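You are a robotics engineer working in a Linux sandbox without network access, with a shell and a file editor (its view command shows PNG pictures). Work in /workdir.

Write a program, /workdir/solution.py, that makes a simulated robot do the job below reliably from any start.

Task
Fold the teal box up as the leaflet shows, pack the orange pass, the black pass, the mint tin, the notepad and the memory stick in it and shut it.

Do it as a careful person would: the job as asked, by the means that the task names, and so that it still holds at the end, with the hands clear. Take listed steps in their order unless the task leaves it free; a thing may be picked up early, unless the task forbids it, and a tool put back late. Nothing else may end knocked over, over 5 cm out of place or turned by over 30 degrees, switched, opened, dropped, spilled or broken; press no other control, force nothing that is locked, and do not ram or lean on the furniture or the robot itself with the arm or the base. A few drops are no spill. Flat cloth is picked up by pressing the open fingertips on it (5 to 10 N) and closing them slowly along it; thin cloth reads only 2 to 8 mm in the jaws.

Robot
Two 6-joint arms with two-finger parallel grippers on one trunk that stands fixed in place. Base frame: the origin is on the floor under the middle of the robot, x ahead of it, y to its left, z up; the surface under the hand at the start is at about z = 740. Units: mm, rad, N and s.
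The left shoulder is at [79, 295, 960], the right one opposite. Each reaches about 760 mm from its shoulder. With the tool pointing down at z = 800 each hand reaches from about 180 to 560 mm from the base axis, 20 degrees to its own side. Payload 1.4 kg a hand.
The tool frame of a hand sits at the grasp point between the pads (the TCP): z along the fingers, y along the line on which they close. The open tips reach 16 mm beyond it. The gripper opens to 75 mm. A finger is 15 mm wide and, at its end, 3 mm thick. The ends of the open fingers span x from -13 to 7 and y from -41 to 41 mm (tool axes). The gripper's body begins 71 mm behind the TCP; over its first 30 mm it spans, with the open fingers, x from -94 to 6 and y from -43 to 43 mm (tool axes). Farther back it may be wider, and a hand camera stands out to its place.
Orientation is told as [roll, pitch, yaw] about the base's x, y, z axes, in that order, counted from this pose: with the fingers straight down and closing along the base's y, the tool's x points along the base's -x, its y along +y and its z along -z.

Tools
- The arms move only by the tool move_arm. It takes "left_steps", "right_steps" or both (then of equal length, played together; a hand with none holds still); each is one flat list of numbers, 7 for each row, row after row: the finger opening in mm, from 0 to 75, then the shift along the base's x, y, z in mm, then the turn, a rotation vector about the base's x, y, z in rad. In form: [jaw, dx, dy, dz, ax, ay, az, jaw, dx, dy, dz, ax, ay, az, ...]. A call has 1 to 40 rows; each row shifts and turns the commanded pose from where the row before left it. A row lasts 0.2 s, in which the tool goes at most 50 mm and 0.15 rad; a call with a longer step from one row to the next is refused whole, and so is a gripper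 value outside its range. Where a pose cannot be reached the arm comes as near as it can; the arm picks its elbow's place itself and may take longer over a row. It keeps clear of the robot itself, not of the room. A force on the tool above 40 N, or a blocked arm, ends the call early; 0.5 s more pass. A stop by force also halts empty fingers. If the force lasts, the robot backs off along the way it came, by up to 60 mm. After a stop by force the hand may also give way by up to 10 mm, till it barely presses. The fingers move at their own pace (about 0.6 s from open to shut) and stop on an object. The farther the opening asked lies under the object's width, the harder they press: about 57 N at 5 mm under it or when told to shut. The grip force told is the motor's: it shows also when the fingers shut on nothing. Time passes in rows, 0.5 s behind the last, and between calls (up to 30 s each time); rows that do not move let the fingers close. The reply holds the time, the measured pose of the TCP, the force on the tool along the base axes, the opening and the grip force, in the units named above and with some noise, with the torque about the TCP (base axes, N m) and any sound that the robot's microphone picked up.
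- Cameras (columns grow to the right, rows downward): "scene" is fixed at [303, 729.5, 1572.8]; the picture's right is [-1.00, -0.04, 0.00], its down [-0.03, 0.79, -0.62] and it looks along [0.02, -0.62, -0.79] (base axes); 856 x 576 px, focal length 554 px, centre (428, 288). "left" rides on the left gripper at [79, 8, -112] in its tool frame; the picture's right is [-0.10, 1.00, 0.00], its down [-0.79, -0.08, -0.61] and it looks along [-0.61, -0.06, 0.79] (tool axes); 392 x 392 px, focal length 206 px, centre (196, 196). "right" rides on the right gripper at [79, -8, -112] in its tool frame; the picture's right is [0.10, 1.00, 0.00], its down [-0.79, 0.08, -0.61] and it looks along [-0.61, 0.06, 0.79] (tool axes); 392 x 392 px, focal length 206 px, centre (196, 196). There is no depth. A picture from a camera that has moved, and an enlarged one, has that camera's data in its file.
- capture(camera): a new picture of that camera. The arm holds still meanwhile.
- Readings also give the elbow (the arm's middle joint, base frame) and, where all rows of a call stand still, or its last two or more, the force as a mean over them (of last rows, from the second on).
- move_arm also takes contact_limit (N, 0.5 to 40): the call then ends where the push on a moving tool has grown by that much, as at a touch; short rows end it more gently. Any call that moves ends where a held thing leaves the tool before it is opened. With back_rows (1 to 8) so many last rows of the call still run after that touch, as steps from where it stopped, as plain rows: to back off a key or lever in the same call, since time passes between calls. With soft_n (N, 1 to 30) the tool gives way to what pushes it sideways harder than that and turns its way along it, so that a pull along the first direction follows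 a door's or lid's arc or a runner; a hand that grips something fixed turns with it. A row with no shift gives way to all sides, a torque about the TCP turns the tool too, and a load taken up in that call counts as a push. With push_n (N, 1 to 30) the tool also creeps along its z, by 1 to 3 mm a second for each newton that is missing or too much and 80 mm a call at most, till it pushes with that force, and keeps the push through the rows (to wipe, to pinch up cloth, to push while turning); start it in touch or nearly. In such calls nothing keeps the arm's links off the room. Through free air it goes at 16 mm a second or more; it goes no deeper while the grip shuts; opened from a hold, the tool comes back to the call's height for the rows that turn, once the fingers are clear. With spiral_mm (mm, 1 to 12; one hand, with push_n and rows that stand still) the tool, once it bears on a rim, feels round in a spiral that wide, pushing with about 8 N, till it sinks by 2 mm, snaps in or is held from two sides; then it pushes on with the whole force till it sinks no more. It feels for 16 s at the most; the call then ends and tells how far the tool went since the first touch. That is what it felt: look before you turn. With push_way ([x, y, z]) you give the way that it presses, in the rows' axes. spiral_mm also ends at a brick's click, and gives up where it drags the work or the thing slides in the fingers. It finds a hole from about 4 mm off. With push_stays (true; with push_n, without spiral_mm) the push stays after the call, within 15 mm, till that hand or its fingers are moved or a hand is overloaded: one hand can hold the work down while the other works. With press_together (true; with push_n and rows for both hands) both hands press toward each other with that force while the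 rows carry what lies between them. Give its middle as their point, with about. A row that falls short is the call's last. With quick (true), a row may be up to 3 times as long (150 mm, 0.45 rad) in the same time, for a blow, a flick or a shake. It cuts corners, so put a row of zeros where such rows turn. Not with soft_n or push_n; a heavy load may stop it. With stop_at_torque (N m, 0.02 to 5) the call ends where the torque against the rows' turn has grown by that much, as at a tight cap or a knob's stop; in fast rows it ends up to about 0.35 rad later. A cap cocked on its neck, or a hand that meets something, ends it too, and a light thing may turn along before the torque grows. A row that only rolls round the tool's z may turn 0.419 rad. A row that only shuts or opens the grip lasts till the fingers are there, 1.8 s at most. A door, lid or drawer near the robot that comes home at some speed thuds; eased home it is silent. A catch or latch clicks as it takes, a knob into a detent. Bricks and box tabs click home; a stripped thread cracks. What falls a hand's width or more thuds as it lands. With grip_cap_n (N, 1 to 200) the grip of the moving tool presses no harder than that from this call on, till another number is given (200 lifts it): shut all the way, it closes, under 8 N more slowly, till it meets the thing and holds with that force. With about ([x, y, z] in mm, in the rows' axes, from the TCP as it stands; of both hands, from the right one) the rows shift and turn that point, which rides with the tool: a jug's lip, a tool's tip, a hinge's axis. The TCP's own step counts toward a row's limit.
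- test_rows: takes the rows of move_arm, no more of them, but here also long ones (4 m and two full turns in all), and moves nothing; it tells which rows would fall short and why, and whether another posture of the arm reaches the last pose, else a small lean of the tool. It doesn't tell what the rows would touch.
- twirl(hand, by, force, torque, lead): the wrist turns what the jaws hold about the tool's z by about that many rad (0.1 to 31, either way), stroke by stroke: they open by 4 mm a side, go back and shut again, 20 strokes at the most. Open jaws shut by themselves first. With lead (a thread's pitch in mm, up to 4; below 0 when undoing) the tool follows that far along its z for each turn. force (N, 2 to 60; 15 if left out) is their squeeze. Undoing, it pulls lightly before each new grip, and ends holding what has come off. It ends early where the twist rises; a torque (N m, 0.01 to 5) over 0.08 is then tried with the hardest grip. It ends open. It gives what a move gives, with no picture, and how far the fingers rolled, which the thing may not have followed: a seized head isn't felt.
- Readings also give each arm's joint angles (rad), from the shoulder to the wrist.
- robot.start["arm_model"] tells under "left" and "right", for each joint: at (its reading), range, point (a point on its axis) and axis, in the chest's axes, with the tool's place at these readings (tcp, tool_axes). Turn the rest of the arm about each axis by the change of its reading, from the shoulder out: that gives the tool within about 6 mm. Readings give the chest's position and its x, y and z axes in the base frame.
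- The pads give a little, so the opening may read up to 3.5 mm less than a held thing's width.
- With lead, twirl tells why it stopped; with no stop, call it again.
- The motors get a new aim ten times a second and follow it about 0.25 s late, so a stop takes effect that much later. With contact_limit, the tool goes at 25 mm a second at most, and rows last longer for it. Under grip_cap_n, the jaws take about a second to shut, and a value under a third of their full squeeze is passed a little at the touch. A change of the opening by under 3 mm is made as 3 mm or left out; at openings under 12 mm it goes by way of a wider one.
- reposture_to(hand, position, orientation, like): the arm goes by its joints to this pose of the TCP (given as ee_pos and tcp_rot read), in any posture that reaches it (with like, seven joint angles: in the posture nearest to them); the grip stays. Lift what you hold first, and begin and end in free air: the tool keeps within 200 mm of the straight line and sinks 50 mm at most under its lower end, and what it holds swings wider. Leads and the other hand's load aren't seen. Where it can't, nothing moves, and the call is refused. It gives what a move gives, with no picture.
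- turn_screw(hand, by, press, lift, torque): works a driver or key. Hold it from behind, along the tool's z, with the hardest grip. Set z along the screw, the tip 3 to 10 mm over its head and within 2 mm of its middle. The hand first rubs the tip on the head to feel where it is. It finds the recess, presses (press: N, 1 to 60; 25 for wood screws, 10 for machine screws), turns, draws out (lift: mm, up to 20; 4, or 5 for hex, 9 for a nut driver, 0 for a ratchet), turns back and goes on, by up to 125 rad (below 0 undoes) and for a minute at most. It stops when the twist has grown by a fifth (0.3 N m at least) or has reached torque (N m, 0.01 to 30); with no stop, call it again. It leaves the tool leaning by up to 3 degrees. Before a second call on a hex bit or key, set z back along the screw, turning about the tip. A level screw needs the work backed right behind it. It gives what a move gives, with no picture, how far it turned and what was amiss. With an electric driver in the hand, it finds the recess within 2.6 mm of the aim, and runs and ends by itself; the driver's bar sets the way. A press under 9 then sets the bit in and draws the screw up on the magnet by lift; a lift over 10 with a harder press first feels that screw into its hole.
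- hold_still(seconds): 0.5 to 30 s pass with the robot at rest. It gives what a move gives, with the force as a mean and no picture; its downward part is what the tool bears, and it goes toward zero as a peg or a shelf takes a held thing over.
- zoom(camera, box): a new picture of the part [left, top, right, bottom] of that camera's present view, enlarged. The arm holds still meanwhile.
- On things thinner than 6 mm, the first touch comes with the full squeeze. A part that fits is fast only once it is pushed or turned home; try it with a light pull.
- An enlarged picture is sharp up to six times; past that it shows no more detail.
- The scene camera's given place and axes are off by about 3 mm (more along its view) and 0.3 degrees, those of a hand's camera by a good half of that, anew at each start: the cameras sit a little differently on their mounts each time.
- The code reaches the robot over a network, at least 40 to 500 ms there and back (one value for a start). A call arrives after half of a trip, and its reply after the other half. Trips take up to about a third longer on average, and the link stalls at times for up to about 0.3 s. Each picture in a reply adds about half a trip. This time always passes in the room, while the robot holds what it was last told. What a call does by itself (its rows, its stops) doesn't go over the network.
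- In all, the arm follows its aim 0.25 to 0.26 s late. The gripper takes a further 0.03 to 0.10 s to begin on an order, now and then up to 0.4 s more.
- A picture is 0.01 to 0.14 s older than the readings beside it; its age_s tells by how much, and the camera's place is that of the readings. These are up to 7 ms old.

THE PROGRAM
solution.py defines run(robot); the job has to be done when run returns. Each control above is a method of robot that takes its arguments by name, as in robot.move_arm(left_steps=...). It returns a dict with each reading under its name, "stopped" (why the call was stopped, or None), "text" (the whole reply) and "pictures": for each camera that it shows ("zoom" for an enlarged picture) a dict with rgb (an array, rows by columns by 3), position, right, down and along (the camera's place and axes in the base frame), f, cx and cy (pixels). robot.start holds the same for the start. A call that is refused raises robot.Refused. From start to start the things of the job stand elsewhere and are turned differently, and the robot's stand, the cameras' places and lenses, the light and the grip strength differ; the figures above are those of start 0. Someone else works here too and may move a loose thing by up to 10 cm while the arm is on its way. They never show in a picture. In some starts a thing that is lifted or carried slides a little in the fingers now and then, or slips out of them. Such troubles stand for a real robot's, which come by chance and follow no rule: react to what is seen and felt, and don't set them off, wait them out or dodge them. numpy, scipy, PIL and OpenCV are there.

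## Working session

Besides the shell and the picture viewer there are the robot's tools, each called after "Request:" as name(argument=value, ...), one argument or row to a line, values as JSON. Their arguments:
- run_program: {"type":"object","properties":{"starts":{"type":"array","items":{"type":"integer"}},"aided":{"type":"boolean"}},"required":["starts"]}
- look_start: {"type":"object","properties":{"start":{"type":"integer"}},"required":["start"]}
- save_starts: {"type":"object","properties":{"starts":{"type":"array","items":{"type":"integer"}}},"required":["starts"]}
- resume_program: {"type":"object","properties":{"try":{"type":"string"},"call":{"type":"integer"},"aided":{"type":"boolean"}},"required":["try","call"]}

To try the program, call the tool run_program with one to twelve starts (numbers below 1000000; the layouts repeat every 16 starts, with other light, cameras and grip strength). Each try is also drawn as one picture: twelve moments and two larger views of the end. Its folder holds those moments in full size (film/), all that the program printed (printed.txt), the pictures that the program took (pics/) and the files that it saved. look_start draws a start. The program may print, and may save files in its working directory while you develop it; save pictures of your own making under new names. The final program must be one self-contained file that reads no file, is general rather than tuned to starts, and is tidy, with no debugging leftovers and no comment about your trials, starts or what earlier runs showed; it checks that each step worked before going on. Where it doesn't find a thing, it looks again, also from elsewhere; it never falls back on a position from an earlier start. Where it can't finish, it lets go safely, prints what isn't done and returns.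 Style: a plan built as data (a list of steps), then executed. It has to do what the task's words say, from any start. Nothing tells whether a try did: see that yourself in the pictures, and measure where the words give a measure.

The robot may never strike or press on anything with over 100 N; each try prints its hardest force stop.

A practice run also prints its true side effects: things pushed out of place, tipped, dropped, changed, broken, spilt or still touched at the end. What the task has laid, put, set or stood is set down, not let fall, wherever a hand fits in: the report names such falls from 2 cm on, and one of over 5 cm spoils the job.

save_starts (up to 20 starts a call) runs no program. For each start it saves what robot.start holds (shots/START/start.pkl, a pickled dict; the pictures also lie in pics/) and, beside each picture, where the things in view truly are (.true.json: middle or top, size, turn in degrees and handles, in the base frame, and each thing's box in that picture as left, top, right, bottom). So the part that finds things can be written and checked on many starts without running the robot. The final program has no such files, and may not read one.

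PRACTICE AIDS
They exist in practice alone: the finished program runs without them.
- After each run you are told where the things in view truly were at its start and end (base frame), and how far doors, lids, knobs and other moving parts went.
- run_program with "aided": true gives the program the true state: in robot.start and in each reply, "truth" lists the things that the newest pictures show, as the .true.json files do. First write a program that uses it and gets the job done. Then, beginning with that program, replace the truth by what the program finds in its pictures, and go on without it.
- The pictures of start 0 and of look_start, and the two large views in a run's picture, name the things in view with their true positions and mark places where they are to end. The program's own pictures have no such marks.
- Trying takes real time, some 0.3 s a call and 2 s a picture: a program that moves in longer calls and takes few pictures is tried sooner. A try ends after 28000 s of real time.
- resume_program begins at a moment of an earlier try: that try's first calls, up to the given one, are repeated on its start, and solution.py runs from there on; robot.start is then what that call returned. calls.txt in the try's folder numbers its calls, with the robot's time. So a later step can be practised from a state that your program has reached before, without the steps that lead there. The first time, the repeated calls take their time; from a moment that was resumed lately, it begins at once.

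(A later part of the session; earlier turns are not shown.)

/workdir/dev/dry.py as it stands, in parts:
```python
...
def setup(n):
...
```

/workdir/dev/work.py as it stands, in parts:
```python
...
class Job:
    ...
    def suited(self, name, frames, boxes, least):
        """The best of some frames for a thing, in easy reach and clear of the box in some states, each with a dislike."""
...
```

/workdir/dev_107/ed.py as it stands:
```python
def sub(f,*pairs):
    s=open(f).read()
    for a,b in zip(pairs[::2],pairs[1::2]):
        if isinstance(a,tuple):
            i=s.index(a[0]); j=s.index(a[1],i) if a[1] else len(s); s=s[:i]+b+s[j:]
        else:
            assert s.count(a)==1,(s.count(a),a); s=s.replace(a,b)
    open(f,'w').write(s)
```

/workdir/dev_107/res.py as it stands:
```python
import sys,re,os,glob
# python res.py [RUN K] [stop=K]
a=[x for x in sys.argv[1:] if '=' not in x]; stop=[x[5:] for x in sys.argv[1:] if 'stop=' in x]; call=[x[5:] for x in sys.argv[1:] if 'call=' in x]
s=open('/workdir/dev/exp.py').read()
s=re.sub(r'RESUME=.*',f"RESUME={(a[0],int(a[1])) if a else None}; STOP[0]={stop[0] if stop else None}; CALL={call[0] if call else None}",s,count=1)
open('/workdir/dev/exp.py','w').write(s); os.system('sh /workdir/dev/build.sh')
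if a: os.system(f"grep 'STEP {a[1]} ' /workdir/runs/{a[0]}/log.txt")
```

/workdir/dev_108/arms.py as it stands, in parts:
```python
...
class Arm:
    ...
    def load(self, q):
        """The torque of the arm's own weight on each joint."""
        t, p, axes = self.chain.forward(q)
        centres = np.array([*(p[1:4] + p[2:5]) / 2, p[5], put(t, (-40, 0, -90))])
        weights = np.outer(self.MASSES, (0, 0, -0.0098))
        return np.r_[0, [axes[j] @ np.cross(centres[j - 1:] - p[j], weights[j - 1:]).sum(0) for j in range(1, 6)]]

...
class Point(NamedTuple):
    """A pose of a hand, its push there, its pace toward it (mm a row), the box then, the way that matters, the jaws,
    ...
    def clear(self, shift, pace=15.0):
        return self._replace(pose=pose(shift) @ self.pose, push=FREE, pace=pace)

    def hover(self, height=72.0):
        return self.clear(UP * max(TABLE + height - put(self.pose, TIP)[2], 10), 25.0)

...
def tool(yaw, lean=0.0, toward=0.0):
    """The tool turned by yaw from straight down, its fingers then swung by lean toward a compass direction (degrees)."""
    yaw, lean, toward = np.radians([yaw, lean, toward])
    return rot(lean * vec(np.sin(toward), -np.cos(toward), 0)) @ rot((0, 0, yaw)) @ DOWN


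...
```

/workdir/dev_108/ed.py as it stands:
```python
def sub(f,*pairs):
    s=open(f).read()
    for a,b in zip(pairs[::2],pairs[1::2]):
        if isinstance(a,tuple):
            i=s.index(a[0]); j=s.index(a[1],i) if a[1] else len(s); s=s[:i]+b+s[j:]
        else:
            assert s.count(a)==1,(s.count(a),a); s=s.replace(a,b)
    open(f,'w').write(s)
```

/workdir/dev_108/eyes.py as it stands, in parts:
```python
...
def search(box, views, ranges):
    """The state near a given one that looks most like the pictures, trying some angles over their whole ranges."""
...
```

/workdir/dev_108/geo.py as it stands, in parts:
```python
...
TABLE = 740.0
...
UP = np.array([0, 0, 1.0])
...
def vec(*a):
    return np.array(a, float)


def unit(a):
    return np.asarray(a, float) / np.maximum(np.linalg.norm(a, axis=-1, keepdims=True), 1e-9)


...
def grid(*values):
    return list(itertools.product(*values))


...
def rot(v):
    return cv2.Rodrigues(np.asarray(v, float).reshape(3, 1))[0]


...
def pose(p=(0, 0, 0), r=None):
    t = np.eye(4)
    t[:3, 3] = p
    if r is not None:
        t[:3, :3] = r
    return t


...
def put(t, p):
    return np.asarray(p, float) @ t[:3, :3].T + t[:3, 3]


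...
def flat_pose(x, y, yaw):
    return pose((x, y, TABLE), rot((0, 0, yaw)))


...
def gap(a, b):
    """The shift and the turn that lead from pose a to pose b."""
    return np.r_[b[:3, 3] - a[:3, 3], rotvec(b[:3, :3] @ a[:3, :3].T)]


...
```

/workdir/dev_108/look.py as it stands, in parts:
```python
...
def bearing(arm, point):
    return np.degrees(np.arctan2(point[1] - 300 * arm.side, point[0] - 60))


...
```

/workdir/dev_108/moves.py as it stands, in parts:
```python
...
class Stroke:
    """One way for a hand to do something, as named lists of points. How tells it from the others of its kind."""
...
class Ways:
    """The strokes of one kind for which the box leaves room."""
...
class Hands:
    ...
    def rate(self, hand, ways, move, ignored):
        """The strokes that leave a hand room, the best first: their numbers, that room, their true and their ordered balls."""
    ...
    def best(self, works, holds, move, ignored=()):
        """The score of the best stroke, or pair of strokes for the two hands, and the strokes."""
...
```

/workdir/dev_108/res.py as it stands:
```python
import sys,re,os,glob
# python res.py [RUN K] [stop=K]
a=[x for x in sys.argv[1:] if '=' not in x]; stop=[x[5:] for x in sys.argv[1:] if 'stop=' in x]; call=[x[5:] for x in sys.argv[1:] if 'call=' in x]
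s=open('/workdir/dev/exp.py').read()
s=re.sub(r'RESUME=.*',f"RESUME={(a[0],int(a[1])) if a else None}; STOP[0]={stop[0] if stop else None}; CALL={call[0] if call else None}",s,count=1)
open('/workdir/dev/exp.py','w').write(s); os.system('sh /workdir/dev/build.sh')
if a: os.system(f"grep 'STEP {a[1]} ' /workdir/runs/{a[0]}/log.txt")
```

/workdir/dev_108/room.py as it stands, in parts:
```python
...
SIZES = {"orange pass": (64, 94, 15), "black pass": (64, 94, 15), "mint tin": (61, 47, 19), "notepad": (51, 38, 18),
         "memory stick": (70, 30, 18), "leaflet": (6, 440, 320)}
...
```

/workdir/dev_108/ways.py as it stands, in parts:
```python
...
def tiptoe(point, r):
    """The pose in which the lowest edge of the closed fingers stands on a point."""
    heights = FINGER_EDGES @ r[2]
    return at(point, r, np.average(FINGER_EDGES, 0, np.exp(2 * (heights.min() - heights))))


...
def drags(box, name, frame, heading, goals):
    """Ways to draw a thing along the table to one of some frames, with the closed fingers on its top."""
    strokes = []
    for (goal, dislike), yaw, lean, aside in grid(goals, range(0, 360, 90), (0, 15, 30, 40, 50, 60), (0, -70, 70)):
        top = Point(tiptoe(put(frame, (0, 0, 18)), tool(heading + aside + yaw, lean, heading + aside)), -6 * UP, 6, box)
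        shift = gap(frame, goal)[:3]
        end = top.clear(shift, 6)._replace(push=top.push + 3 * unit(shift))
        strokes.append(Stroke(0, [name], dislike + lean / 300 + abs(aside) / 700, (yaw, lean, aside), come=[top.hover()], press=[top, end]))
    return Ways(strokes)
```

```bash
cd /workdir/dev; cat calls.py; cat load.py; sed -n 1,227p arms.py
```

```text
import sys,pickle,glob,numpy as np
from geo import *
np.set_printoptions(precision=1,suppress=True,linewidth=200)
d=glob.glob(f'/workdir/runs/{sys.argv[1]}*')[0]
a,b=(int(sys.argv[2]),int(sys.argv[3])) if len(sys.argv)>3 else (0,9999)
for n,name,kw,r in pickle.load(open(d+'/calls.pkl','rb')):
    if not a<=n<=b or name in('capture','zoom'): continue
    s=f"{n} t{r.get('clock')}"
    for h in HANDS:
        if h+'_steps' in kw:
            R=np.array(kw[h+'_steps']).reshape(-1,7)
            s+=f" {h[0].upper()}x{len(R)} d{R[:,1:4].sum(0)} ->{np.array(r[h+'_ee_pos'])} F{np.array(r[h+'_contact_force'])} w{r[h+'_grip_width']} q{np.round(np.degrees(r[h+'_joint angles']))[Chain.USED].astype(int)}"
    extra=[l for l in r['text'].split('\n') if not l.startswith(('left_','right_','clock','chest')) and 'joints allow' not in l]
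    print(s,*extra)
import sys,pickle,types,glob,json,time
import numpy as np
PARTS=open('/workdir/dev/build.sh').read().split('cat ')[1].split(' >')[0].split()
m=types.ModuleType('solmod'); sys.modules['solmod']=m
exec(compile(''.join(open('/workdir/dev/'+p).read() for p in PARTS),'/workdir/solution.py','exec'),m.__dict__)
m.say=lambda *a: print(*a)
globals().update({k:v for k,v in m.__dict__.items() if not k.startswith('__')})
from tools import sheet
np.set_printoptions(precision=1,suppress=True,linewidth=200)
def views(run):
    V=[v for f in sorted(glob.glob(glob.glob(f'/workdir/runs/{run}')[0]+'/views*.pkl')) for v in pickle.load(open(f,'rb'))]
    return V
def rgb(v): return cv2.imdecode(v['picture']['rgb'],1)
def mkview(v):
    w=View(v['picture']|{'rgb':rgb(v)}); w.pose=v['pose']; prepare(w,v['arms'],Box(v['frame'],v['angles']))
    if v['camera']=='scene': w.pivot,w.spread=w.pose[:3,3].copy(),np.repeat((.5,.0008),3)
    else: w.pivot,w.spread=v['tips'][v['camera']],np.repeat((1.8,.007),3)
    return w

# ---------------------------------------------------------------- arms

class Arm:
    """One arm: what it was told, what it reads, and how it truly stands for a reading."""

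    MASSES = (1.2, 0.9, 0.45, 0.4, 0.6)
    STIFFNESS = vec(80, 80, 80, 15, 15, 15)
    FRICTION = np.radians([0.17, 0.42, 0.42, 0.27, 0.25, 0.28])
    SAG = np.radians([0, 0.07, 0.04, 0.43, 0.7, 0.05])
    PLAY_LOADED = np.radians([0, 0, 0, 0.12, 0.06, 0.06])
    PLAY_MOVED = np.radians([-0.12, -0.02, -0.02, -0.01, -0.05, -0.04])
    # joint zeros, shift and lean of the shoulder, shift and turn of the camera, more sag in joints 2 to 4
    USUAL = np.r_[np.zeros(10), -0.017, np.zeros(10)]
    SPREAD = np.r_[0.012, 0.015, 0.015, 0.05, 0.035, 0.04, 14, 9, 2.5, 0.003, 0.006, 0.004,
                   1.2, 1.5, 2.0, 0.002, 0.002, 0.002, 0.0004, 0.001, 0.002]

    def __init__(self, hand, start):
        self.hand = hand
        self.side = 1 if hand == "left" else -1
        self.chain = Chain(start["arm_model"][hand])
        self.errors = self.USUAL.copy()
        self.q = self.chain.at
        self.way = np.zeros(6)
        self.note(start)
        self.told, self.jaw = self.read, 75.0
        self.push, self.contact, self.aim = FREE, TIP, None
        self.goal = self.now()
        self.trim = np.zeros(6)

    def note(self, reply):
        q = np.array(reply[self.hand + "_joint angles"])[Chain.USED]
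        self.way = np.where(np.abs(q - self.q) > 0.006, np.sign(q - self.q), self.way)
        self.q, self.read = q, reading(reply, self.hand)
        self.width, self.squeeze = reply[self.hand + "_grip_width"], reply[self.hand + "_grip_force"]
        self.felt = vec(*reply[self.hand + "_contact_force"])

    def adrift(self):
        """Whether the robot has dropped the commanded pose, as it may do unannounced when something slips in the jaws."""
        off = gap(self.told, self.read)[:3]
        unfelt = self.felt @ off < 0.08 * off @ off and (2 * self.felt + self.push) @ self.push >= 0
        return unfelt and np.linalg.norm(off) > (45 if self.push.any() else 18)

    def load(self, q):
        """The torque of the arm's own weight on each joint."""
        t, p, axes = self.chain.forward(q)
        centres = np.array([*(p[1:4] + p[2:5]) / 2, p[5], put(t, (-40, 0, -90))])
        weights = np.outer(self.MASSES, (0, 0, -0.0098))
        return np.r_[0, [axes[j] @ np.cross(centres[j - 1:] - p[j], weights[j - 1:]).sum(0) for j in range(1, 6)]]

    def effort(self, q, push):
        """The torque that each joint needs for a push of the fingertips."""
        t, p, axes = self.chain.forward(q)
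        return dot(np.cross(axes, (t[..., :3, :3] @ self.contact + t[..., :3, 3])[..., None, :] - p), push[..., None, :]) / 1000

    def bent(self, q, load, way, errors):
        """The tool's true pose at these joint readings."""
        q = q + errors[:6] + (self.SAG + np.r_[0, errors[18:21], 0, 0]) * load
        q = q + self.PLAY_LOADED * np.tanh(load / 0.05) + self.PLAY_MOVED * way
        foot = self.chain.points[0]
        return pose(foot + errors[6:9], rot(errors[9:12])) @ pose(-foot) @ self.chain.forward(q)[0]

    def stance(self):
        """All that is needed to tell the present true pose under any errors."""
        return self.q, self.load(self.q) - self.effort(self.q, self.push), self.way, inv(self.chain.forward(self.q)[0]) @ self.read

    def now(self):
        q, load, way, rest = self.stance()
        return self.bent(q, load, way, self.errors) @ rest

    def camera(self, stance, mount, errors):
        q, load, way, rest = stance
        return self.bent(q, load, way, errors) @ rest @ pose(errors[12:15], rot(errors[15:18])) @ mount

    def order(self, goal, push, aim):
        """The pose to command for a true pose and a push. An aim is the joint angles meant and the way they last went."""
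        q, way = aim
        told = self.chain.forward(q)[0]
        for _ in range(3):
            told = moved(told, gap(self.bent(q, self.load(q) - self.effort(q, push), way, self.errors), goal))
            q, miss = self.chain.solve(told, q)
            if miss > 10:
                break
        way = np.clip(way + (q - aim[0]) / 0.002, -1, 1)
        if miss < 1:
            told = self.chain.forward(q + self.effort(q, push) / self.STIFFNESS + self.FRICTION * way)[0]
        return told, (q, way)

    def state(self):
        return self.told, self.goal, self.push, self.jaw

    def plan(self, points):
        """The states after each row of a move through these points."""
        states = [self.state()]
        self.aim = self.aim or (self.q, self.way)
        for point in points:
            _, last, before, jaw = states[-1]
            self.contact = point.contact if point.push.any() else self.contact
            jaw = jaw if point.jaw is None else float(np.clip(point.jaw, 0, 75))
            steps = between(last, point.pose, point.pace, 0.14, np.linalg.norm(point.push - before) / min(point.pace / 2, 4))
            for k, goal in enumerate(steps):
                push = before + (point.push - before) * (k + 1) / len(steps)
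                order, self.aim = self.order(moved(goal, self.trim), push, self.aim)
                states += [(step, goal, push, jaw) for step in between(states[-1][0], order, 48, 0.148)]
        return states[1:]


def between(a, b, mm, rad, least=1):
    """Evenly spaced poses after a, up to b."""
    d = gap(a, b)
    n = int(max(1, np.ceil(least), np.ceil(np.linalg.norm(d[:3]) / mm), np.ceil(np.linalg.norm(d[3:]) / rad)))
    return [moved(a, d * (k + 1) / n) for k in range(n)]


class Point(NamedTuple):
    """A pose of a hand, its push there, its pace toward it (mm a row), the box then, the way that matters, the jaws,
    and the point of the tool that pushes."""
    pose: np.ndarray
    push: np.ndarray = FREE
    pace: float = 15.0
    box: object = None
    way: np.ndarray = FREE
    jaw: float = None
    contact: np.ndarray = TIP

    def placed(self, move):
        return self._replace(pose=move @ self.pose, push=move[:3, :3] @ self.push, way=move[:3, :3] @ self.way)

    def clear(self, shift, pace=15.0):
        return self._replace(pose=pose(shift) @ self.pose, push=FREE, pace=pace)

    def hover(self, height=72.0):
        return self.clear(UP * max(TABLE + height - put(self.pose, TIP)[2], 10), 25.0)

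    def landing(self):
        return [self.clear(9 * UP), self.clear(FREE, 3), self]

    def lifting(self):
        return [self.clear(FREE, 8), self.clear(9 * UP)]


class Body:
    """Moves both arms through true poses and takes pictures."""

    def __init__(self, robot):
        self.robot = robot
        self.arm = {hand: Arm(hand, robot.start) for hand in HANDS}
        self.reply = robot.start
        self.heard = ""
        self.scene = np.eye(4)

    def move(self, paths, **options):
        """Takes each hand through its list of points. Returns why it was stopped, or None."""
        plans = {hand: self.arm[hand].plan(path) for hand, path in paths.items()}
        doubts = 1
        while any(plans.values()):
            count = min(max(map(len, plans.values())), 40)
            chunks = {hand: ([self.arm[hand].state()] + plan)[:count + 1] for hand, plan in plans.items()}
            chunks = {hand: (chunk + chunk[-1:] * count)[:count + 1] for hand, chunk in chunks.items()}
            before = {hand: [arm.state()] * (count + 1) for hand, arm in self.arm.items()}
            self.take(self.robot.move_arm(**options, **{
                hand + "_steps": [round(float(x), 5) for a, b in zip(chunk, chunk[1:]) for x in (b[3], *gap(a[0], b[0]))]
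                for hand, chunk in chunks.items()}))
            stopped, text = self.reply["stopped"], self.reply["text"]
            row = re.search(r"row (\d+)", stopped or "")
            row = int(row[1]) if row else count
            for hand, chunk in (before | chunks).items():
                short = re.search(hand + r" hand out of reach.*?row (\d+)", text)
                arm = self.arm[hand]
                arm.told, arm.goal, arm.push, arm.jaw = chunk[min(int(short[1]) - 1 if short else row, row, count)]
            adrift = doubts and not stopped and "out of reach" not in text and any(arm.adrift() for arm in self.arm.values())
            if adrift or "left the tool" in (stopped or ""):
                say("ADRIFT" if adrift else "LEFT", row, count)
                doubts = 0
                for hand, arm in self.arm.items():
                    wanted = arm.state()
                    self.anchor(hand)
                    plans[hand] = [(step, *wanted[1:]) for step in between(arm.told, wanted[0], 10, 0.1)] + plans.get(hand, [])[row:]
            elif stopped or "out of reach" in text:
                say("STOP", stopped, [l[:5]+l[l.find("can:")+4:] for l in text.split("\n") if "out of reach" in l])
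                for arm in self.arm.values() if stopped else ():
                    arm.told, arm.goal, arm.trim, arm.push, arm.aim = arm.read, arm.now(), np.zeros(6), FREE, None
                return stopped or "out of reach"
            else:
                plans = {hand: plan[count:] for hand, plan in plans.items()}
        return None

    def take(self, reply):
        self.reply = reply
        self.heard += " ".join(line for line in reply["text"].split("\n") if "sound" in line or "heard" in line)
        for arm in self.arm.values():
            arm.note(reply)

    def wait(self, seconds):
        self.take(self.robot.hold_still(seconds=seconds))

    def anchor(self, hand):
        """Makes sure of the commanded pose, by giving it outright."""
        arm = self.arm[hand]
        told = arm.read
        with contextlib.suppress(self.robot.Refused):
            self.take(self.robot.reposture_to(hand=hand, position=told[:3, 3].tolist(), like=self.reply[hand + "_joint angles"],
                                              orientation=Rotation.from_matrix(told[:3, :3] @ DOWN).as_euler("xyz").tolist()))
        arm.told, arm.goal, arm.push, arm.aim = told, arm.now(), FREE, None

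    def look(self, camera, box=None):
        """A picture with its camera's true pose."""
        reply = self.robot.capture(camera=camera) if box is None else self.robot.zoom(camera=camera, box=box)
        view = View(reply["pictures"][camera if box is None else "zoom"])
        if camera == "scene":
            view.pose = self.scene @ view.pose
        else:
            arm = self.arm[camera]
            view.stance, view.mount = arm.stance(), inv(arm.read) @ view.pose
            view.pose = arm.camera(view.stance, view.mount, arm.errors)
        return view


def tool(yaw, lean=0.0, toward=0.0):
    """The tool turned by yaw from straight down, its fingers then swung by lean toward a compass direction (degrees)."""
    yaw, lean, toward = np.radians([yaw, lean, toward])
    return rot(lean * vec(np.sin(toward), -np.cos(toward), 0)) @ rot((0, 0, yaw)) @ DOWN


def at(point, r, tip=(0, 0, 16)):
    """The tool's pose that puts a point of the tool at a point of the room."""
    return pose(np.asarray(point, float) - r @ np.asarray(tip, float), r)
```

```bash
cd /workdir/dev; ./py calls.py 113_start390 59 63 | cut -c1-230; ./py calls.py 113_start390 86 97 | cut -c1-230; python3 - <<'EOF'
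import pickle
L=pickle.load(open('/workdir/runs/113_start390/calls.pkl','rb'))
for n,name,kw,r in L:
    for t in r.get('truth') or []:
        if t['name']=='memory stick' and n<120: print(n,t['centre'],t.get('size'),t['yaw'])
EOF
ls ../runs/113_start390 ../runs/113_start390/pics | head -70 | tr '\n' ' '; grep -h " drag " ../runs/*/log.txt | sed 's/^[^d]*//' | sort | uniq -c
```

```text
60 t105.0 Lx21 d[-578.3  208.2  176.4] ->[ 87.3 569.2 994.2] F[-1.4 -2.4 -1.1] w75.0 q[-77   4  97  76  92 -39]
61 t108.6 Rx13 d[38.9 -1.7 21.3] ->[ 680.  -233.6  822.3] F[ 1.3  0.9 -0.3] w0.0 q[ 11  57  69  16  94 -87]
62 t115.0 Rx27 d[-66.1 -44.1   6.9] ->[ 612.7 -276.3  823.4] F[ 0.2  0.6 -3. ] w0.0 q[  8  42  98   1  92 -90]
63 t118.7 Rx14 d[-19.5   6.6 -14.4] ->[ 594.3 -268.2  813.6] F[-10.2   0.2   0.9] w75.0 q[ 4 50 74 28 91  0]
86 t168.9 Lx13 d[ 261.7 -290.6  -12.3] ->[659.5 357.5 814.6] F[-7.  -1.   0.9] w74.6 q[-5 52 78  2 92 -1]
88 t173.2 Lx13 d[59.  63.8 21.5] ->[718.  418.1 834.6] F[-4.1 -0.9  1.2] w0.0 q[-15  61  69  -3  87  85]
89 t179.7 Lx27 d[-69.9  40.1   3.6] ->[648.6 455.1 832.6] F[ 3.4  1.4 -0.8] w0.0 q[-21  50  90 -12  82  81]
90 t183.1 Lx12 d[-23.7 -18.3 -12.1] ->[623.3 441.6 820.6] F[-1.4 -0.2 -0.9] w75.0 q[-14  47  87  -2  92  -1]
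92 t185.5 Lx4 d[ 66.4 -40.4  -7.9] ->[691.5 404.  820.7] F[-12.1  -2.2   1.2] w75.0 q[-9 60 62  9 92 -1]
94 t189.8 Lx13 d[22.7 17.1 10.6] ->[714.8 416.2 824.9] F[3.4 0.4 1.4] w0.0 q[-14  61  69  -3  87  85]
95 t196.1 Lx27 d[-66.2  41.    9.4] ->[647.4 456.8 833.3] F[-2.  -1.  -2.3] w0.0 q[-21  50  91 -13  82  81]
96 t199.5 Lx12 d[-23.7 -18.3 -12.1] ->[623.2 441.5 821.3] F[-2.3 -0.3 -0.1] w74.8 q[-14  47  87  -3  92  -1]
1 [704.0, 374.0, 749.0] [70.0, 30.0, 18.0] 113.0
2 [704.0, 374.0, 749.0] [70.0, 30.0, 18.0] 113.0
3 [704.0, 374.0, 749.0] [70.0, 30.0, 18.0] 113.0
4 [704.0, 374.0, 749.0] [70.0, 30.0, 18.0] 113.0
5 [704.0, 374.0, 749.0] [70.0, 30.0, 18.0] 113.0
6 [704.0, 374.0, 749.0] [70.0, 30.0, 18.0] 113.0
7 [704.0, 374.0, 749.0] [70.0, 30.0, 18.0] 113.0
8 [704.0, 374.0, 749.0] [70.0, 30.0, 18.0] 113.0
9 [704.0, 374.0, 749.0] [70.0, 30.0, 18.0] 113.0
10 [704.0, 374.0, 749.0] [70.0, 30.0, 18.0] 113.0
11 [704.0, 374.0, 749.0] [70.0, 30.0, 18.0] 113.0
12 [704.0, 374.0, 749.0] [70.0, 30.0, 18.0] 113.0
13 [704.0, 374.0, 749.0] [70.0, 30.0, 18.0] 113.0
14 [704.0, 374.0, 749.0] [70.0, 30.0, 18.0] 113.0
15 [704.0, 374.0, 749.0] [70.0, 30.0, 18.0] 113.0
16 [704.0, 374.0, 749.0] [70.0, 30.0, 18.0] 113.0
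17 [704.0, 374.0, 749.0] [70.0, 30.0, 18.0] 113.0
18 [704.0, 374.0, 749.0] [70.0, 30.0, 18.0] 113.0
19 [704.0, 374.0, 749.0] [70.0, 30.0, 18.0] 113.0
20 [704.0, 374.0, 749.0] [70.0, 30.0, 18.0] 113.0
21 [704.0, 374.0, 749.0] [70.0, 30.0, 18.0] 113.0
22 [704.0, 374.0, 749.0] [70.0, 30.0, 18.0] 113.0
23 [704.0, 374.0, 749.0] [70.0, 30.0, 18.0] 113.0
24 [704.0, 374.0, 749.0] [70.0, 30.0, 18.0] 113.0
25 [704.0, 374.0, 749.0] [70.0, 30.0, 18.0] 113.0
26 [704.0, 374.0, 749.0] [70.0, 30.0, 18.0] 113.0
27 [704.0, 374.0, 749.0] [70.0, 30.0, 18.0] 113.0
28 [704.0, 374.0, 749.0] [70.0, 30.0, 18.0] 113.0
29 [704.0, 374.0, 749.0] [70.0, 30.0, 18.0] 113.0
30 [704.0, 374.0, 749.0] [70.0, 30.0, 18.0] 113.0
31 [704.0, 374.0, 749.0] [70.0, 30.0, 18.0] 113.0
32 [704.0, 374.0, 749.0] [70.0, 30.0, 18.0] 113.0
33 [704.0, 374.0, 749.0] [70.0, 30.0, 18.0] 113.0
34 [704.0, 374.0, 749.0] [70.0, 30.0, 18.0] 113.0
35 [704.0, 374.0, 749.0] [70.0, 30.0, 18.0] 113.0
36 [704.0, 374.0, 749.0] [70.0, 30.0, 18.0] 113.0
37 [704.0, 374.0, 749.0] [70.0, 30.0, 18.0] 113.0
38 [704.0, 374.0, 749.0] [70.0, 30.0, 18.0] 113.0
39 [704.0, 374.0, 749.0] [70.0, 30.0, 18.0] 113.0
40 [704.0, 374.0, 749.0] [70.0, 30.0, 18.0] 113.0
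41 [704.0, 374.0, 749.0] [70.0, 30.0, 18.0] 113.0
42 [704.0, 374.0, 749.0] [70.0, 30.0, 18.0] 113.0
43 [704.0, 374.0, 749.0] [70.0, 30.0, 18.0] 113.0
44 [704.0, 374.0, 749.0] [70.0, 30.0, 18.0] 113.0
45 [704.0, 374.0, 749.0] [70.0, 30.0, 18.0] 113.0
46 [704.0, 374.0, 749.0] [70.0, 30.0, 18.0] 113.0
47 [704.0, 374.0, 749.0] [70.0, 30.0, 18.0] 113.0
48 [704.0, 374.0, 749.0] [70.0, 30.0, 18.0] 113.0
49 [704.0, 374.0, 749.0] [70.0, 30.0, 18.0] 113.0
50 [704.0, 374.0, 749.0] [70.0, 30.0, 18.0] 113.0
51 [704.0, 374.0, 749.0] [70.0, 30.0, 18.0] 113.0
52 [704.0, 374.0, 749.0] [70.0, 30.0, 18.0] 113.0
53 [704.0, 374.0, 749.0] [70.0, 30.0, 18.0] 113.0
54 [704.0, 374.0, 749.0] [70.0, 30.0, 18.0] 113.0
55 [704.0, 374.0, 749.0] [70.0, 30.0, 18.0] 113.0
56 [704.0, 374.0, 749.0] [70.0, 30.0, 18.0] 113.0
57 [704.0, 374.0, 749.0] [70.0, 30.0, 18.0] 113.0
58 [704.0, 374.0, 749.0] [70.0, 30.0, 18.0] 113.0
59 [704.0, 374.0, 749.0] [70.0, 30.0, 18.0] 113.0
60 [704.0, 374.0, 749.0] [70.0, 30.0, 18.0] 113.0
61 [704.0, 374.0, 749.0] [70.0, 30.0, 18.0] 113.0
62 [704.0, 374.0, 749.0] [70.0, 30.0, 18.0] 113.0
63 [704.0, 374.0, 749.0] [70.0, 30.0, 18.0] 113.0
64 [704.0, 374.0, 749.0] [70.0, 30.0, 18.0] 113.0
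65 [704.0, 374.0, 749.0] [70.0, 30.0, 18.0] 113.0
66 [704.0, 374.0, 749.0] [70.0, 30.0, 18.0] 113.0
67 [704.0, 374.0, 749.0] [70.0, 30.0, 18.0] 113.0
68 [704.0, 374.0, 749.0] [70.0, 30.0, 18.0] 113.0
69 [704.0, 374.0, 749.0] [70.0, 30.0, 18.0] 113.0
70 [704.0, 374.0, 749.0] [70.0, 30.0, 18.0] 113.0
71 [704.0, 374.0, 749.0] [70.0, 30.0, 18.0] 113.0
72 [704.0, 374.0, 749.0] [70.0, 30.0, 18.0] 113.0
73 [704.0, 374.0, 749.0] [70.0, 30.0, 18.0] 113.0
74 [704.0, 374.0, 749.0] [70.0, 30.0, 18.0] 113.0
75 [704.0, 374.0, 749.0] [70.0, 30.0, 18.0] 113.0
76 [704.0, 374.0, 749.0] [70.0, 30.0, 18.0] 113.0
77 [704.0, 374.0, 749.0] [70.0, 30.0, 18.0] 113.0
78 [704.0, 374.0, 749.0] [70.0, 30.0, 18.0] 113.0
79 [704.0, 374.0, 749.0] [70.0, 30.0, 18.0] 113.0
80 [704.0, 374.0, 749.0] [70.0, 30.0, 18.0] 113.0
81 [704.0, 374.0, 749.0] [70.0, 30.0, 18.0] 113.0
82 [704.0, 374.0, 749.0] [70.0, 30.0, 18.0] 113.0
83 [704.0, 374.0, 749.0] [70.0, 30.0, 18.0] 113.0
84 [704.0, 374.0, 749.0] [70.0, 30.0, 18.0] 113.0
85 [704.0, 374.0, 749.0] [70.0, 30.0, 18.0] 113.0
86 [731.0, 420.0, 749.0] [70.0, 30.0, 18.0] 114.0
87 [731.0, 420.0, 749.0] [70.0, 30.0, 18.0] 114.0
88 [731.0, 420.0, 749.0] [70.0, 30.0, 18.0] 114.0
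89 [731.0, 421.0, 749.0] [70.0, 30.0, 18.0] 114.0
90 [731.0, 421.0, 749.0] [70.0, 30.0, 18.0] 114.0
91 [731.0, 421.0, 749.0] [70.0, 30.0, 18.0] 114.0
92 [731.0, 421.0, 749.0] [70.0, 30.0, 18.0] 114.0
93 [731.0, 421.0, 749.0] [70.0, 30.0, 18.0] 114.0
94 [731.0, 421.0, 749.0] [70.0, 30.0, 18.0] 114.0
95 [730.0, 421.0, 749.0] [70.0, 30.0, 18.0] 113.0
96 [730.0, 421.0, 749.0] [70.0, 30.0, 18.0] 113.0
97 [730.0, 421.0, 749.0] [70.0, 30.0, 18.0] 113.0
98 [730.0, 421.0, 749.0] [70.0, 30.0, 18.0] 113.0
99 [730.0, 421.0, 749.0] [70.0, 30.0, 18.0] 113.0
100 [730.0, 421.0, 749.0] [70.0, 30.0, 18.0] 113.0
101 [730.0, 422.0, 749.0] [70.0, 30.0, 18.0] 113.0
102 [730.0, 422.0, 749.0] [70.0, 30.0, 18.0] 113.0
103 [730.0, 422.0, 749.0] [70.0, 30.0, 18.0] 113.0
104 [730.0, 422.0, 749.0] [70.0, 30.0, 18.0] 113.0
105 [730.0, 422.0, 749.0] [70.0, 30.0, 18.0] 113.0
106 [730.0, 422.0, 749.0] [70.0, 30.0, 18.0] 113.0
107 [730.0, 422.0, 749.0] [70.0, 30.0, 18.0] 113.0
108 [730.0, 422.0, 749.0] [70.0, 30.0, 18.0] 113.0
109 [730.0, 422.0, 749.0] [70.0, 30.0, 18.0] 113.0
110 [730.0, 422.0, 749.0] [70.0, 30.0, 18.0] 113.0
111 [730.0, 422.0, 749.0] [70.0, 30.0, 18.0] 113.0
112 [730.0, 422.0, 749.0] [70.0, 30.0, 18.0] 113.0
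113 [730.0, 423.0, 749.0] [70.0, 30.0, 18.0] 113.0
114 [730.0, 423.0, 749.0] [70.0, 30.0, 18.0] 113.0
115 [730.0, 423.0, 749.0] [70.0, 30.0, 18.0] 113.0
116 [730.0, 423.0, 749.0] [70.0, 30.0, 18.0] 113.0
117 [730.0, 423.0, 749.0] [70.0, 30.0, 18.0] 113.0
118 [730.0, 423.0, 749.0] [70.0, 30.0, 18.0] 113.0
119 [730.0, 423.0, 749.0] [70.0, 30.0, 18.0] 113.0
../runs/113_start390: calls.pkl calls.txt ck_0.pkl ck_1.pkl ck_10.pkl ck_11.pkl ck_12.pkl ck_13.pkl ck_14.pkl ck_15.pkl ck_16.pkl ck_17.pkl ck_18.pkl ck_19.pkl ck_2.pkl ck_20.pkl ck_21.pkl ck_22.pkl ck_23.pkl ck_24.pkl ck_25.pkl ck_26.pkl ck_27.pkl ck_28.pkl ck_29.pkl ck_3.pkl ck_30.pkl ck_31.pkl ck_4.pkl ck_5.pkl ck_6.pkl ck_7.pkl ck_8.pkl ck_9.pkl film film.png log.txt pics printed.txt solution.py views00.pkl views01.pkl views02.pkl views03.pkl  ../runs/113_start390/pics: 000_left.json 000_left.png 000_right.json 000_right.png 000_scene.json 000_scene.png 004_scene.json 004_scene.png 005_zoom.json 005_zoom.png 008_left.json 008_left.png 010_left.json 010_left.png 013_left.json 013_left.png 015_left.json 015_left.png 018_left.json 018_left.png 020_left.json 020_left.png 023_left.json      18 drag black pass (0, 30, 0)
      2 drag black pass (0, 50, 0)
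      9 drag black pass (90, 15, 0)
     15 drag black pass (90, 30, 0)
     21 drag black pass (90, 40, 0)
      1 drag black pass (90, 50, 0)
     12 drag memory stick (90, 40, 0)
     13 drag memory stick (90, 50, 0)
      1 drag mint tin (180, 15, -70)
      1 drag mint tin (90, 30, 0)
```

```bash
cd /workdir/dev; python3 - <<'EOF'
import glob,re,numpy as np,collections
R=collections.defaultdict(list)
for f in sorted(glob.glob('/workdir/runs/*/log.txt')):
    L=open(f).read().splitlines()
    for i,l in enumerate(L):
        if ' drag ' in l:
            P=lambda l: re.search(r'spot \w+ \w [\d.]+ (-?\d+),(-?\d+)',l)
            a=next(P(x) for x in L[i::-1] if P(x)); b=next((P(x) for x in L[i:] if P(x)),None)
            if b: R[l.split('drag ')[1]].append(int(np.hypot(int(a[1])-int(b[1]),int(a[2])-int(b[2]))))
for k,v in R.items(): print(k,v)
EOF
cat > dry_far.py <<'EOF'
from dry import *
job=setup(6); room=job.room; hands=job.hands
for name in ('memory stick','black pass','mint tin'):
  for r in (650,670,685,700,720,740,760):
    out=[]
    for yaw in (114,20):
        frame=flat_pose(60+r*np.cos(.18),300+r*np.sin(.18),np.radians(yaw)); old=room.things[name]; room.things[name]=frame
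        saved=room.things.pop('memory stick') if name!='memory stick' else None
        boxes=[room.box]
        goals = job.suited(name, [pose(80 * rot(turn * UP)[:, 0]) @ frame for turn in np.radians(range(0, 360, 30))], boxes, 8)[:3]
        heading = bearing(hands.arm['left'], frame[:, 3])
        s,st=hands.best(drags(room.box, name, frame, heading, goals), None, np.eye(4))
        out.append((round(float(s),2),[k.how for k in st]))
        room.things[name]=old
        if saved is not None: room.things['memory stick']=saved
    print(name,r,out)
print(np.degrees(hands.arm['left'].chain.range).round().T)
EOF
./py dry_far.py
```

```text
black pass (90, 40, 0) [76, 75, 80, 78, 80, 78, 75, 76, 80, 78, 76, 78, 80, 79, 77, 77, 76, 79, 75, 78, 78]
black pass (0, 30, 0) [77, 80, 78, 79, 78, 77, 78, 78, 81, 81, 76, 83, 81, 76, 80, 81, 79, 76]
memory stick (90, 40, 0) [78, 79, 77, 78, 78, 77, 77, 77, 76, 77, 79, 78]
mint tin (90, 30, 0) [79]
black pass (90, 15, 0) [81, 78, 149, 78, 80, 81, 80, 79, 80]
black pass (90, 30, 0) [75, 77, 78, 84, 76, 75, 78, 79, 75, 74, 77, 77, 76, 79, 76]
mint tin (180, 15, -70) [77]
black pass (90, 50, 0) [79]
black pass (0, 50, 0) [6, 13]
memory stick (90, 50, 0) [2, 1, 1, 2, 1, 2, 1, 2, 2, 1, 3, 1]
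memory stick 650 [(0.87, [(90, 40, 0)]), (0.87, [(90, 40, 0)])]
memory stick 670 [(0.83, [(90, 50, 0)]), (0.83, [(90, 50, 0)])]
memory stick 685 [(0.83, [(90, 50, 0)]), (0.83, [(90, 50, 0)])]
memory stick 700 [(0.51, [(270, 50, 0)]), (0.51, [(270, 50, 0)])]
memory stick 720 [(0.04, [(90, 60, 0)]), (0.04, [(90, 60, 0)])]
memory stick 740 [(-1.0, []), (-1.0, [])]
memory stick 760 [(-1.0, []), (-1.0, [])]
black pass 650 [(0.87, [(90, 40, 0)]), (0.87, [(90, 40, 0)])]
black pass 670 [(0.83, [(90, 50, 0)]), (0.83, [(90, 50, 0)])]
black pass 685 [(0.83, [(90, 50, 0)]), (0.83, [(90, 50, 0)])]
black pass 700 [(0.51, [(270, 50, 0)]), (0.51, [(270, 50, 0)])]
black pass 720 [(0.04, [(90, 60, 0)]), (0.04, [(90, 60, 0)])]
black pass 740 [(-1.0, []), (-1.0, [])]
black pass 760 [(-1.0, []), (-1.0, [])]
mint tin 650 [(0.87, [(90, 40, 0)]), (0.87, [(90, 40, 0)])]
mint tin 670 [(0.83, [(90, 50, 0)]), (0.83, [(90, 50, 0)])]
mint tin 685 [(0.83, [(90, 50, 0)]), (0.83, [(90, 50, 0)])]
mint tin 700 [(0.51, [(270, 50, 0)]), (0.51, [(270, 50, 0)])]
mint tin 720 [(0.04, [(90, 60, 0)]), (0.04, [(90, 60, 0)])]
mint tin 740 [(-1.0, []), (-1.0, [])]
mint tin 760 [(-1.0, []), (-1.0, [])]
[[-148.  -88.    2.  -88.    2. -118.]
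 [ 173.  118.  175.   88.  178.  118.]]
```

```bash
cd /workdir/dev; cat > dry_far2.py <<'EOF'
from dry import *
job=setup(6); room=job.room; hands=job.hands; arm=hands.arm['left']
for lean in (30,40,44,50,55,60,65,70):
  out=[]
  for yaw in (0,45,90,270,315):
    best=0
    for r in range(600,800,3):
        p=vec(60+r*np.cos(.18),300+r*np.sin(.18),TABLE+18); h=np.degrees(.18)
        top=Point(tiptoe(p,tool(h+yaw,lean,h)),-6*UP,6,room.box)
        w=Ways([Stroke(0,['memory stick'],0,0,come=[top.hover(45)],press=[top])])
        if len(hands.rate('left',w,np.eye(4),[])[0]): best=r
    out.append(best)
  print(lean,out)
EOF
./py dry_far2.py
```

```text
30 [600, 612, 642, 642, 612]
40 [645, 654, 681, 681, 654]
44 [663, 669, 696, 696, 669]
50 [684, 693, 714, 714, 693]
55 [702, 708, 726, 726, 708]
60 [0, 723, 735, 735, 723]
65 [0, 732, 0, 0, 732]
70 [0, 0, 0, 0, 0]
```

```bash
cd /workdir/dev; cat > /tmp/e.py <<'EOF'
from ed import sub
sub('ways.py','''    """Ways to draw a thing along the table to one of some frames, with the closed fingers on its top."""
    strokes = []
    for (goal, dislike), yaw, lean, aside in grid(goals, range(0, 360, 90), (0, 15, 30, 40, 50, 60), (0, -70, 70)):
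        top = Point(tiptoe(put(frame, (0, 0, 18)), tool(heading + aside + yaw, lean, heading + aside)), -6 * UP, 6, box)
        shift = gap(frame, goal)[:3]
        end = top.clear(shift, 6)._replace(push=top.push + 3 * unit(shift))
        strokes.append(Stroke(0, [name], dislike + lean / 300 + abs(aside) / 700, (yaw, lean, aside), come=[top.hover()], press=[top, end]))
    return Ways(strokes)
''','''    """Ways to draw a thing along the table to one of some frames: with the closed fingers on its top or,
    where they lean too far for the pads to bear, hooked over its far edge."""
    strokes = []
    for goal, dislike in goals:
        shift = gap(frame, goal)[:3]
        half = 0.5 / np.max(np.abs(unit(shift) @ frame[:3, :3]) / SIZES[name])
        holds = grid((0, 15, 30, 40), (0, -70, 70), [0]) + [(40, 0, half - 10)] + grid((50, 58), [0], [-half - 10])
        for yaw, (lean, aside, ahead) in grid(range(0, 360, 90), holds):
            spot = put(frame, (0, 0, 18)) + ahead * unit(shift)
            top = Point(tiptoe(spot, tool(heading + aside + yaw, lean, heading + aside)), -6 * UP, 6, box)
            end = top.clear(shift, 6)._replace(push=top.push + 3 * unit(shift))
            strokes.append(Stroke(0, [name], dislike + lean / 300 + abs(aside) / 700 + 0.1 * bool(ahead), (yaw, lean, aside, round(ahead)),
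                                  come=[top.hover(55)], press=[top, end]))
    return Ways(strokes)
''')
EOF
PYTHONPATH=. python3 /tmp/e.py; sed -i 's/for r in (650,670,685,700,720,740,760)/for r in (620,650,670,685,700,710,720)/' dry_far.py; ./py dry_far.py; python res.py 113_start390 4 stop=5
```

```text
memory stick 620 [(0.9, [(90, 30, 0, 0)]), (0.9, [(90, 30, 0, 0)])]
memory stick 650 [(0.87, [(90, 40, 0, 0)]), (0.87, [(90, 40, 0, 0)])]
memory stick 670 [(0.77, [(90, 40, 0, 16)]), (0.73, [(90, 50, 0, -30)])]
memory stick 685 [(0.45, [(90, 50, 0, -45)]), (0.73, [(90, 40, 0, 27)])]
memory stick 700 [(0.06, [(90, 58, 0, -36)]), (0.23, [(270, 40, 0, 27)])]
memory stick 710 [(-1.0, []), (0.17, [(90, 58, 0, -25)])]
memory stick 720 [(-1.0, []), (-1.0, [])]
black pass 620 [(0.9, [(90, 30, 0, 0)]), (0.9, [(90, 30, 0, 0)])]
black pass 650 [(0.87, [(90, 40, 0, 0)]), (0.87, [(90, 40, 0, 0)])]
black pass 670 [(0.77, [(90, 40, 0, 30)]), (0.77, [(90, 40, 0, 40)])]
black pass 685 [(0.75, [(90, 40, 0, 41)]), (0.77, [(90, 40, 0, 40)])]
black pass 700 [(0.74, [(270, 40, 0, 41)]), (0.45, [(270, 40, 0, 40)])]
black pass 710 [(0.4, [(270, 40, 0, 41)]), (0.01, [(270, 40, 0, 40)])]
black pass 720 [(-0.05, [(270, 40, 0, 41)]), (-1.0, [])]
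mint tin 620 [(0.9, [(90, 30, 0, 0)]), (0.9, [(90, 30, 0, 0)])]
mint tin 650 [(0.87, [(90, 40, 0, 0)]), (0.87, [(90, 40, 0, 0)])]
mint tin 670 [(0.77, [(90, 40, 0, 28)]), (0.77, [(90, 40, 0, 21)])]
mint tin 685 [(0.66, [(270, 40, 0, 28)]), (0.65, [(270, 40, 0, 22)])]
mint tin 700 [(0.15, [(90, 58, 0, -41)]), (0.18, [(90, 58, 0, -34)])]
mint tin 710 [(-1.0, []), (0.14, [(90, 58, 0, -34)])]
mint tin 720 [(-1.0, []), (-1.0, [])]
[[-148.  -88.    2.  -88.    2. -118.]
 [ 173.  118.  175.   88.  178.  118.]]
[85] STEP 4 Fetch memory stick t 165 cpu 9
```

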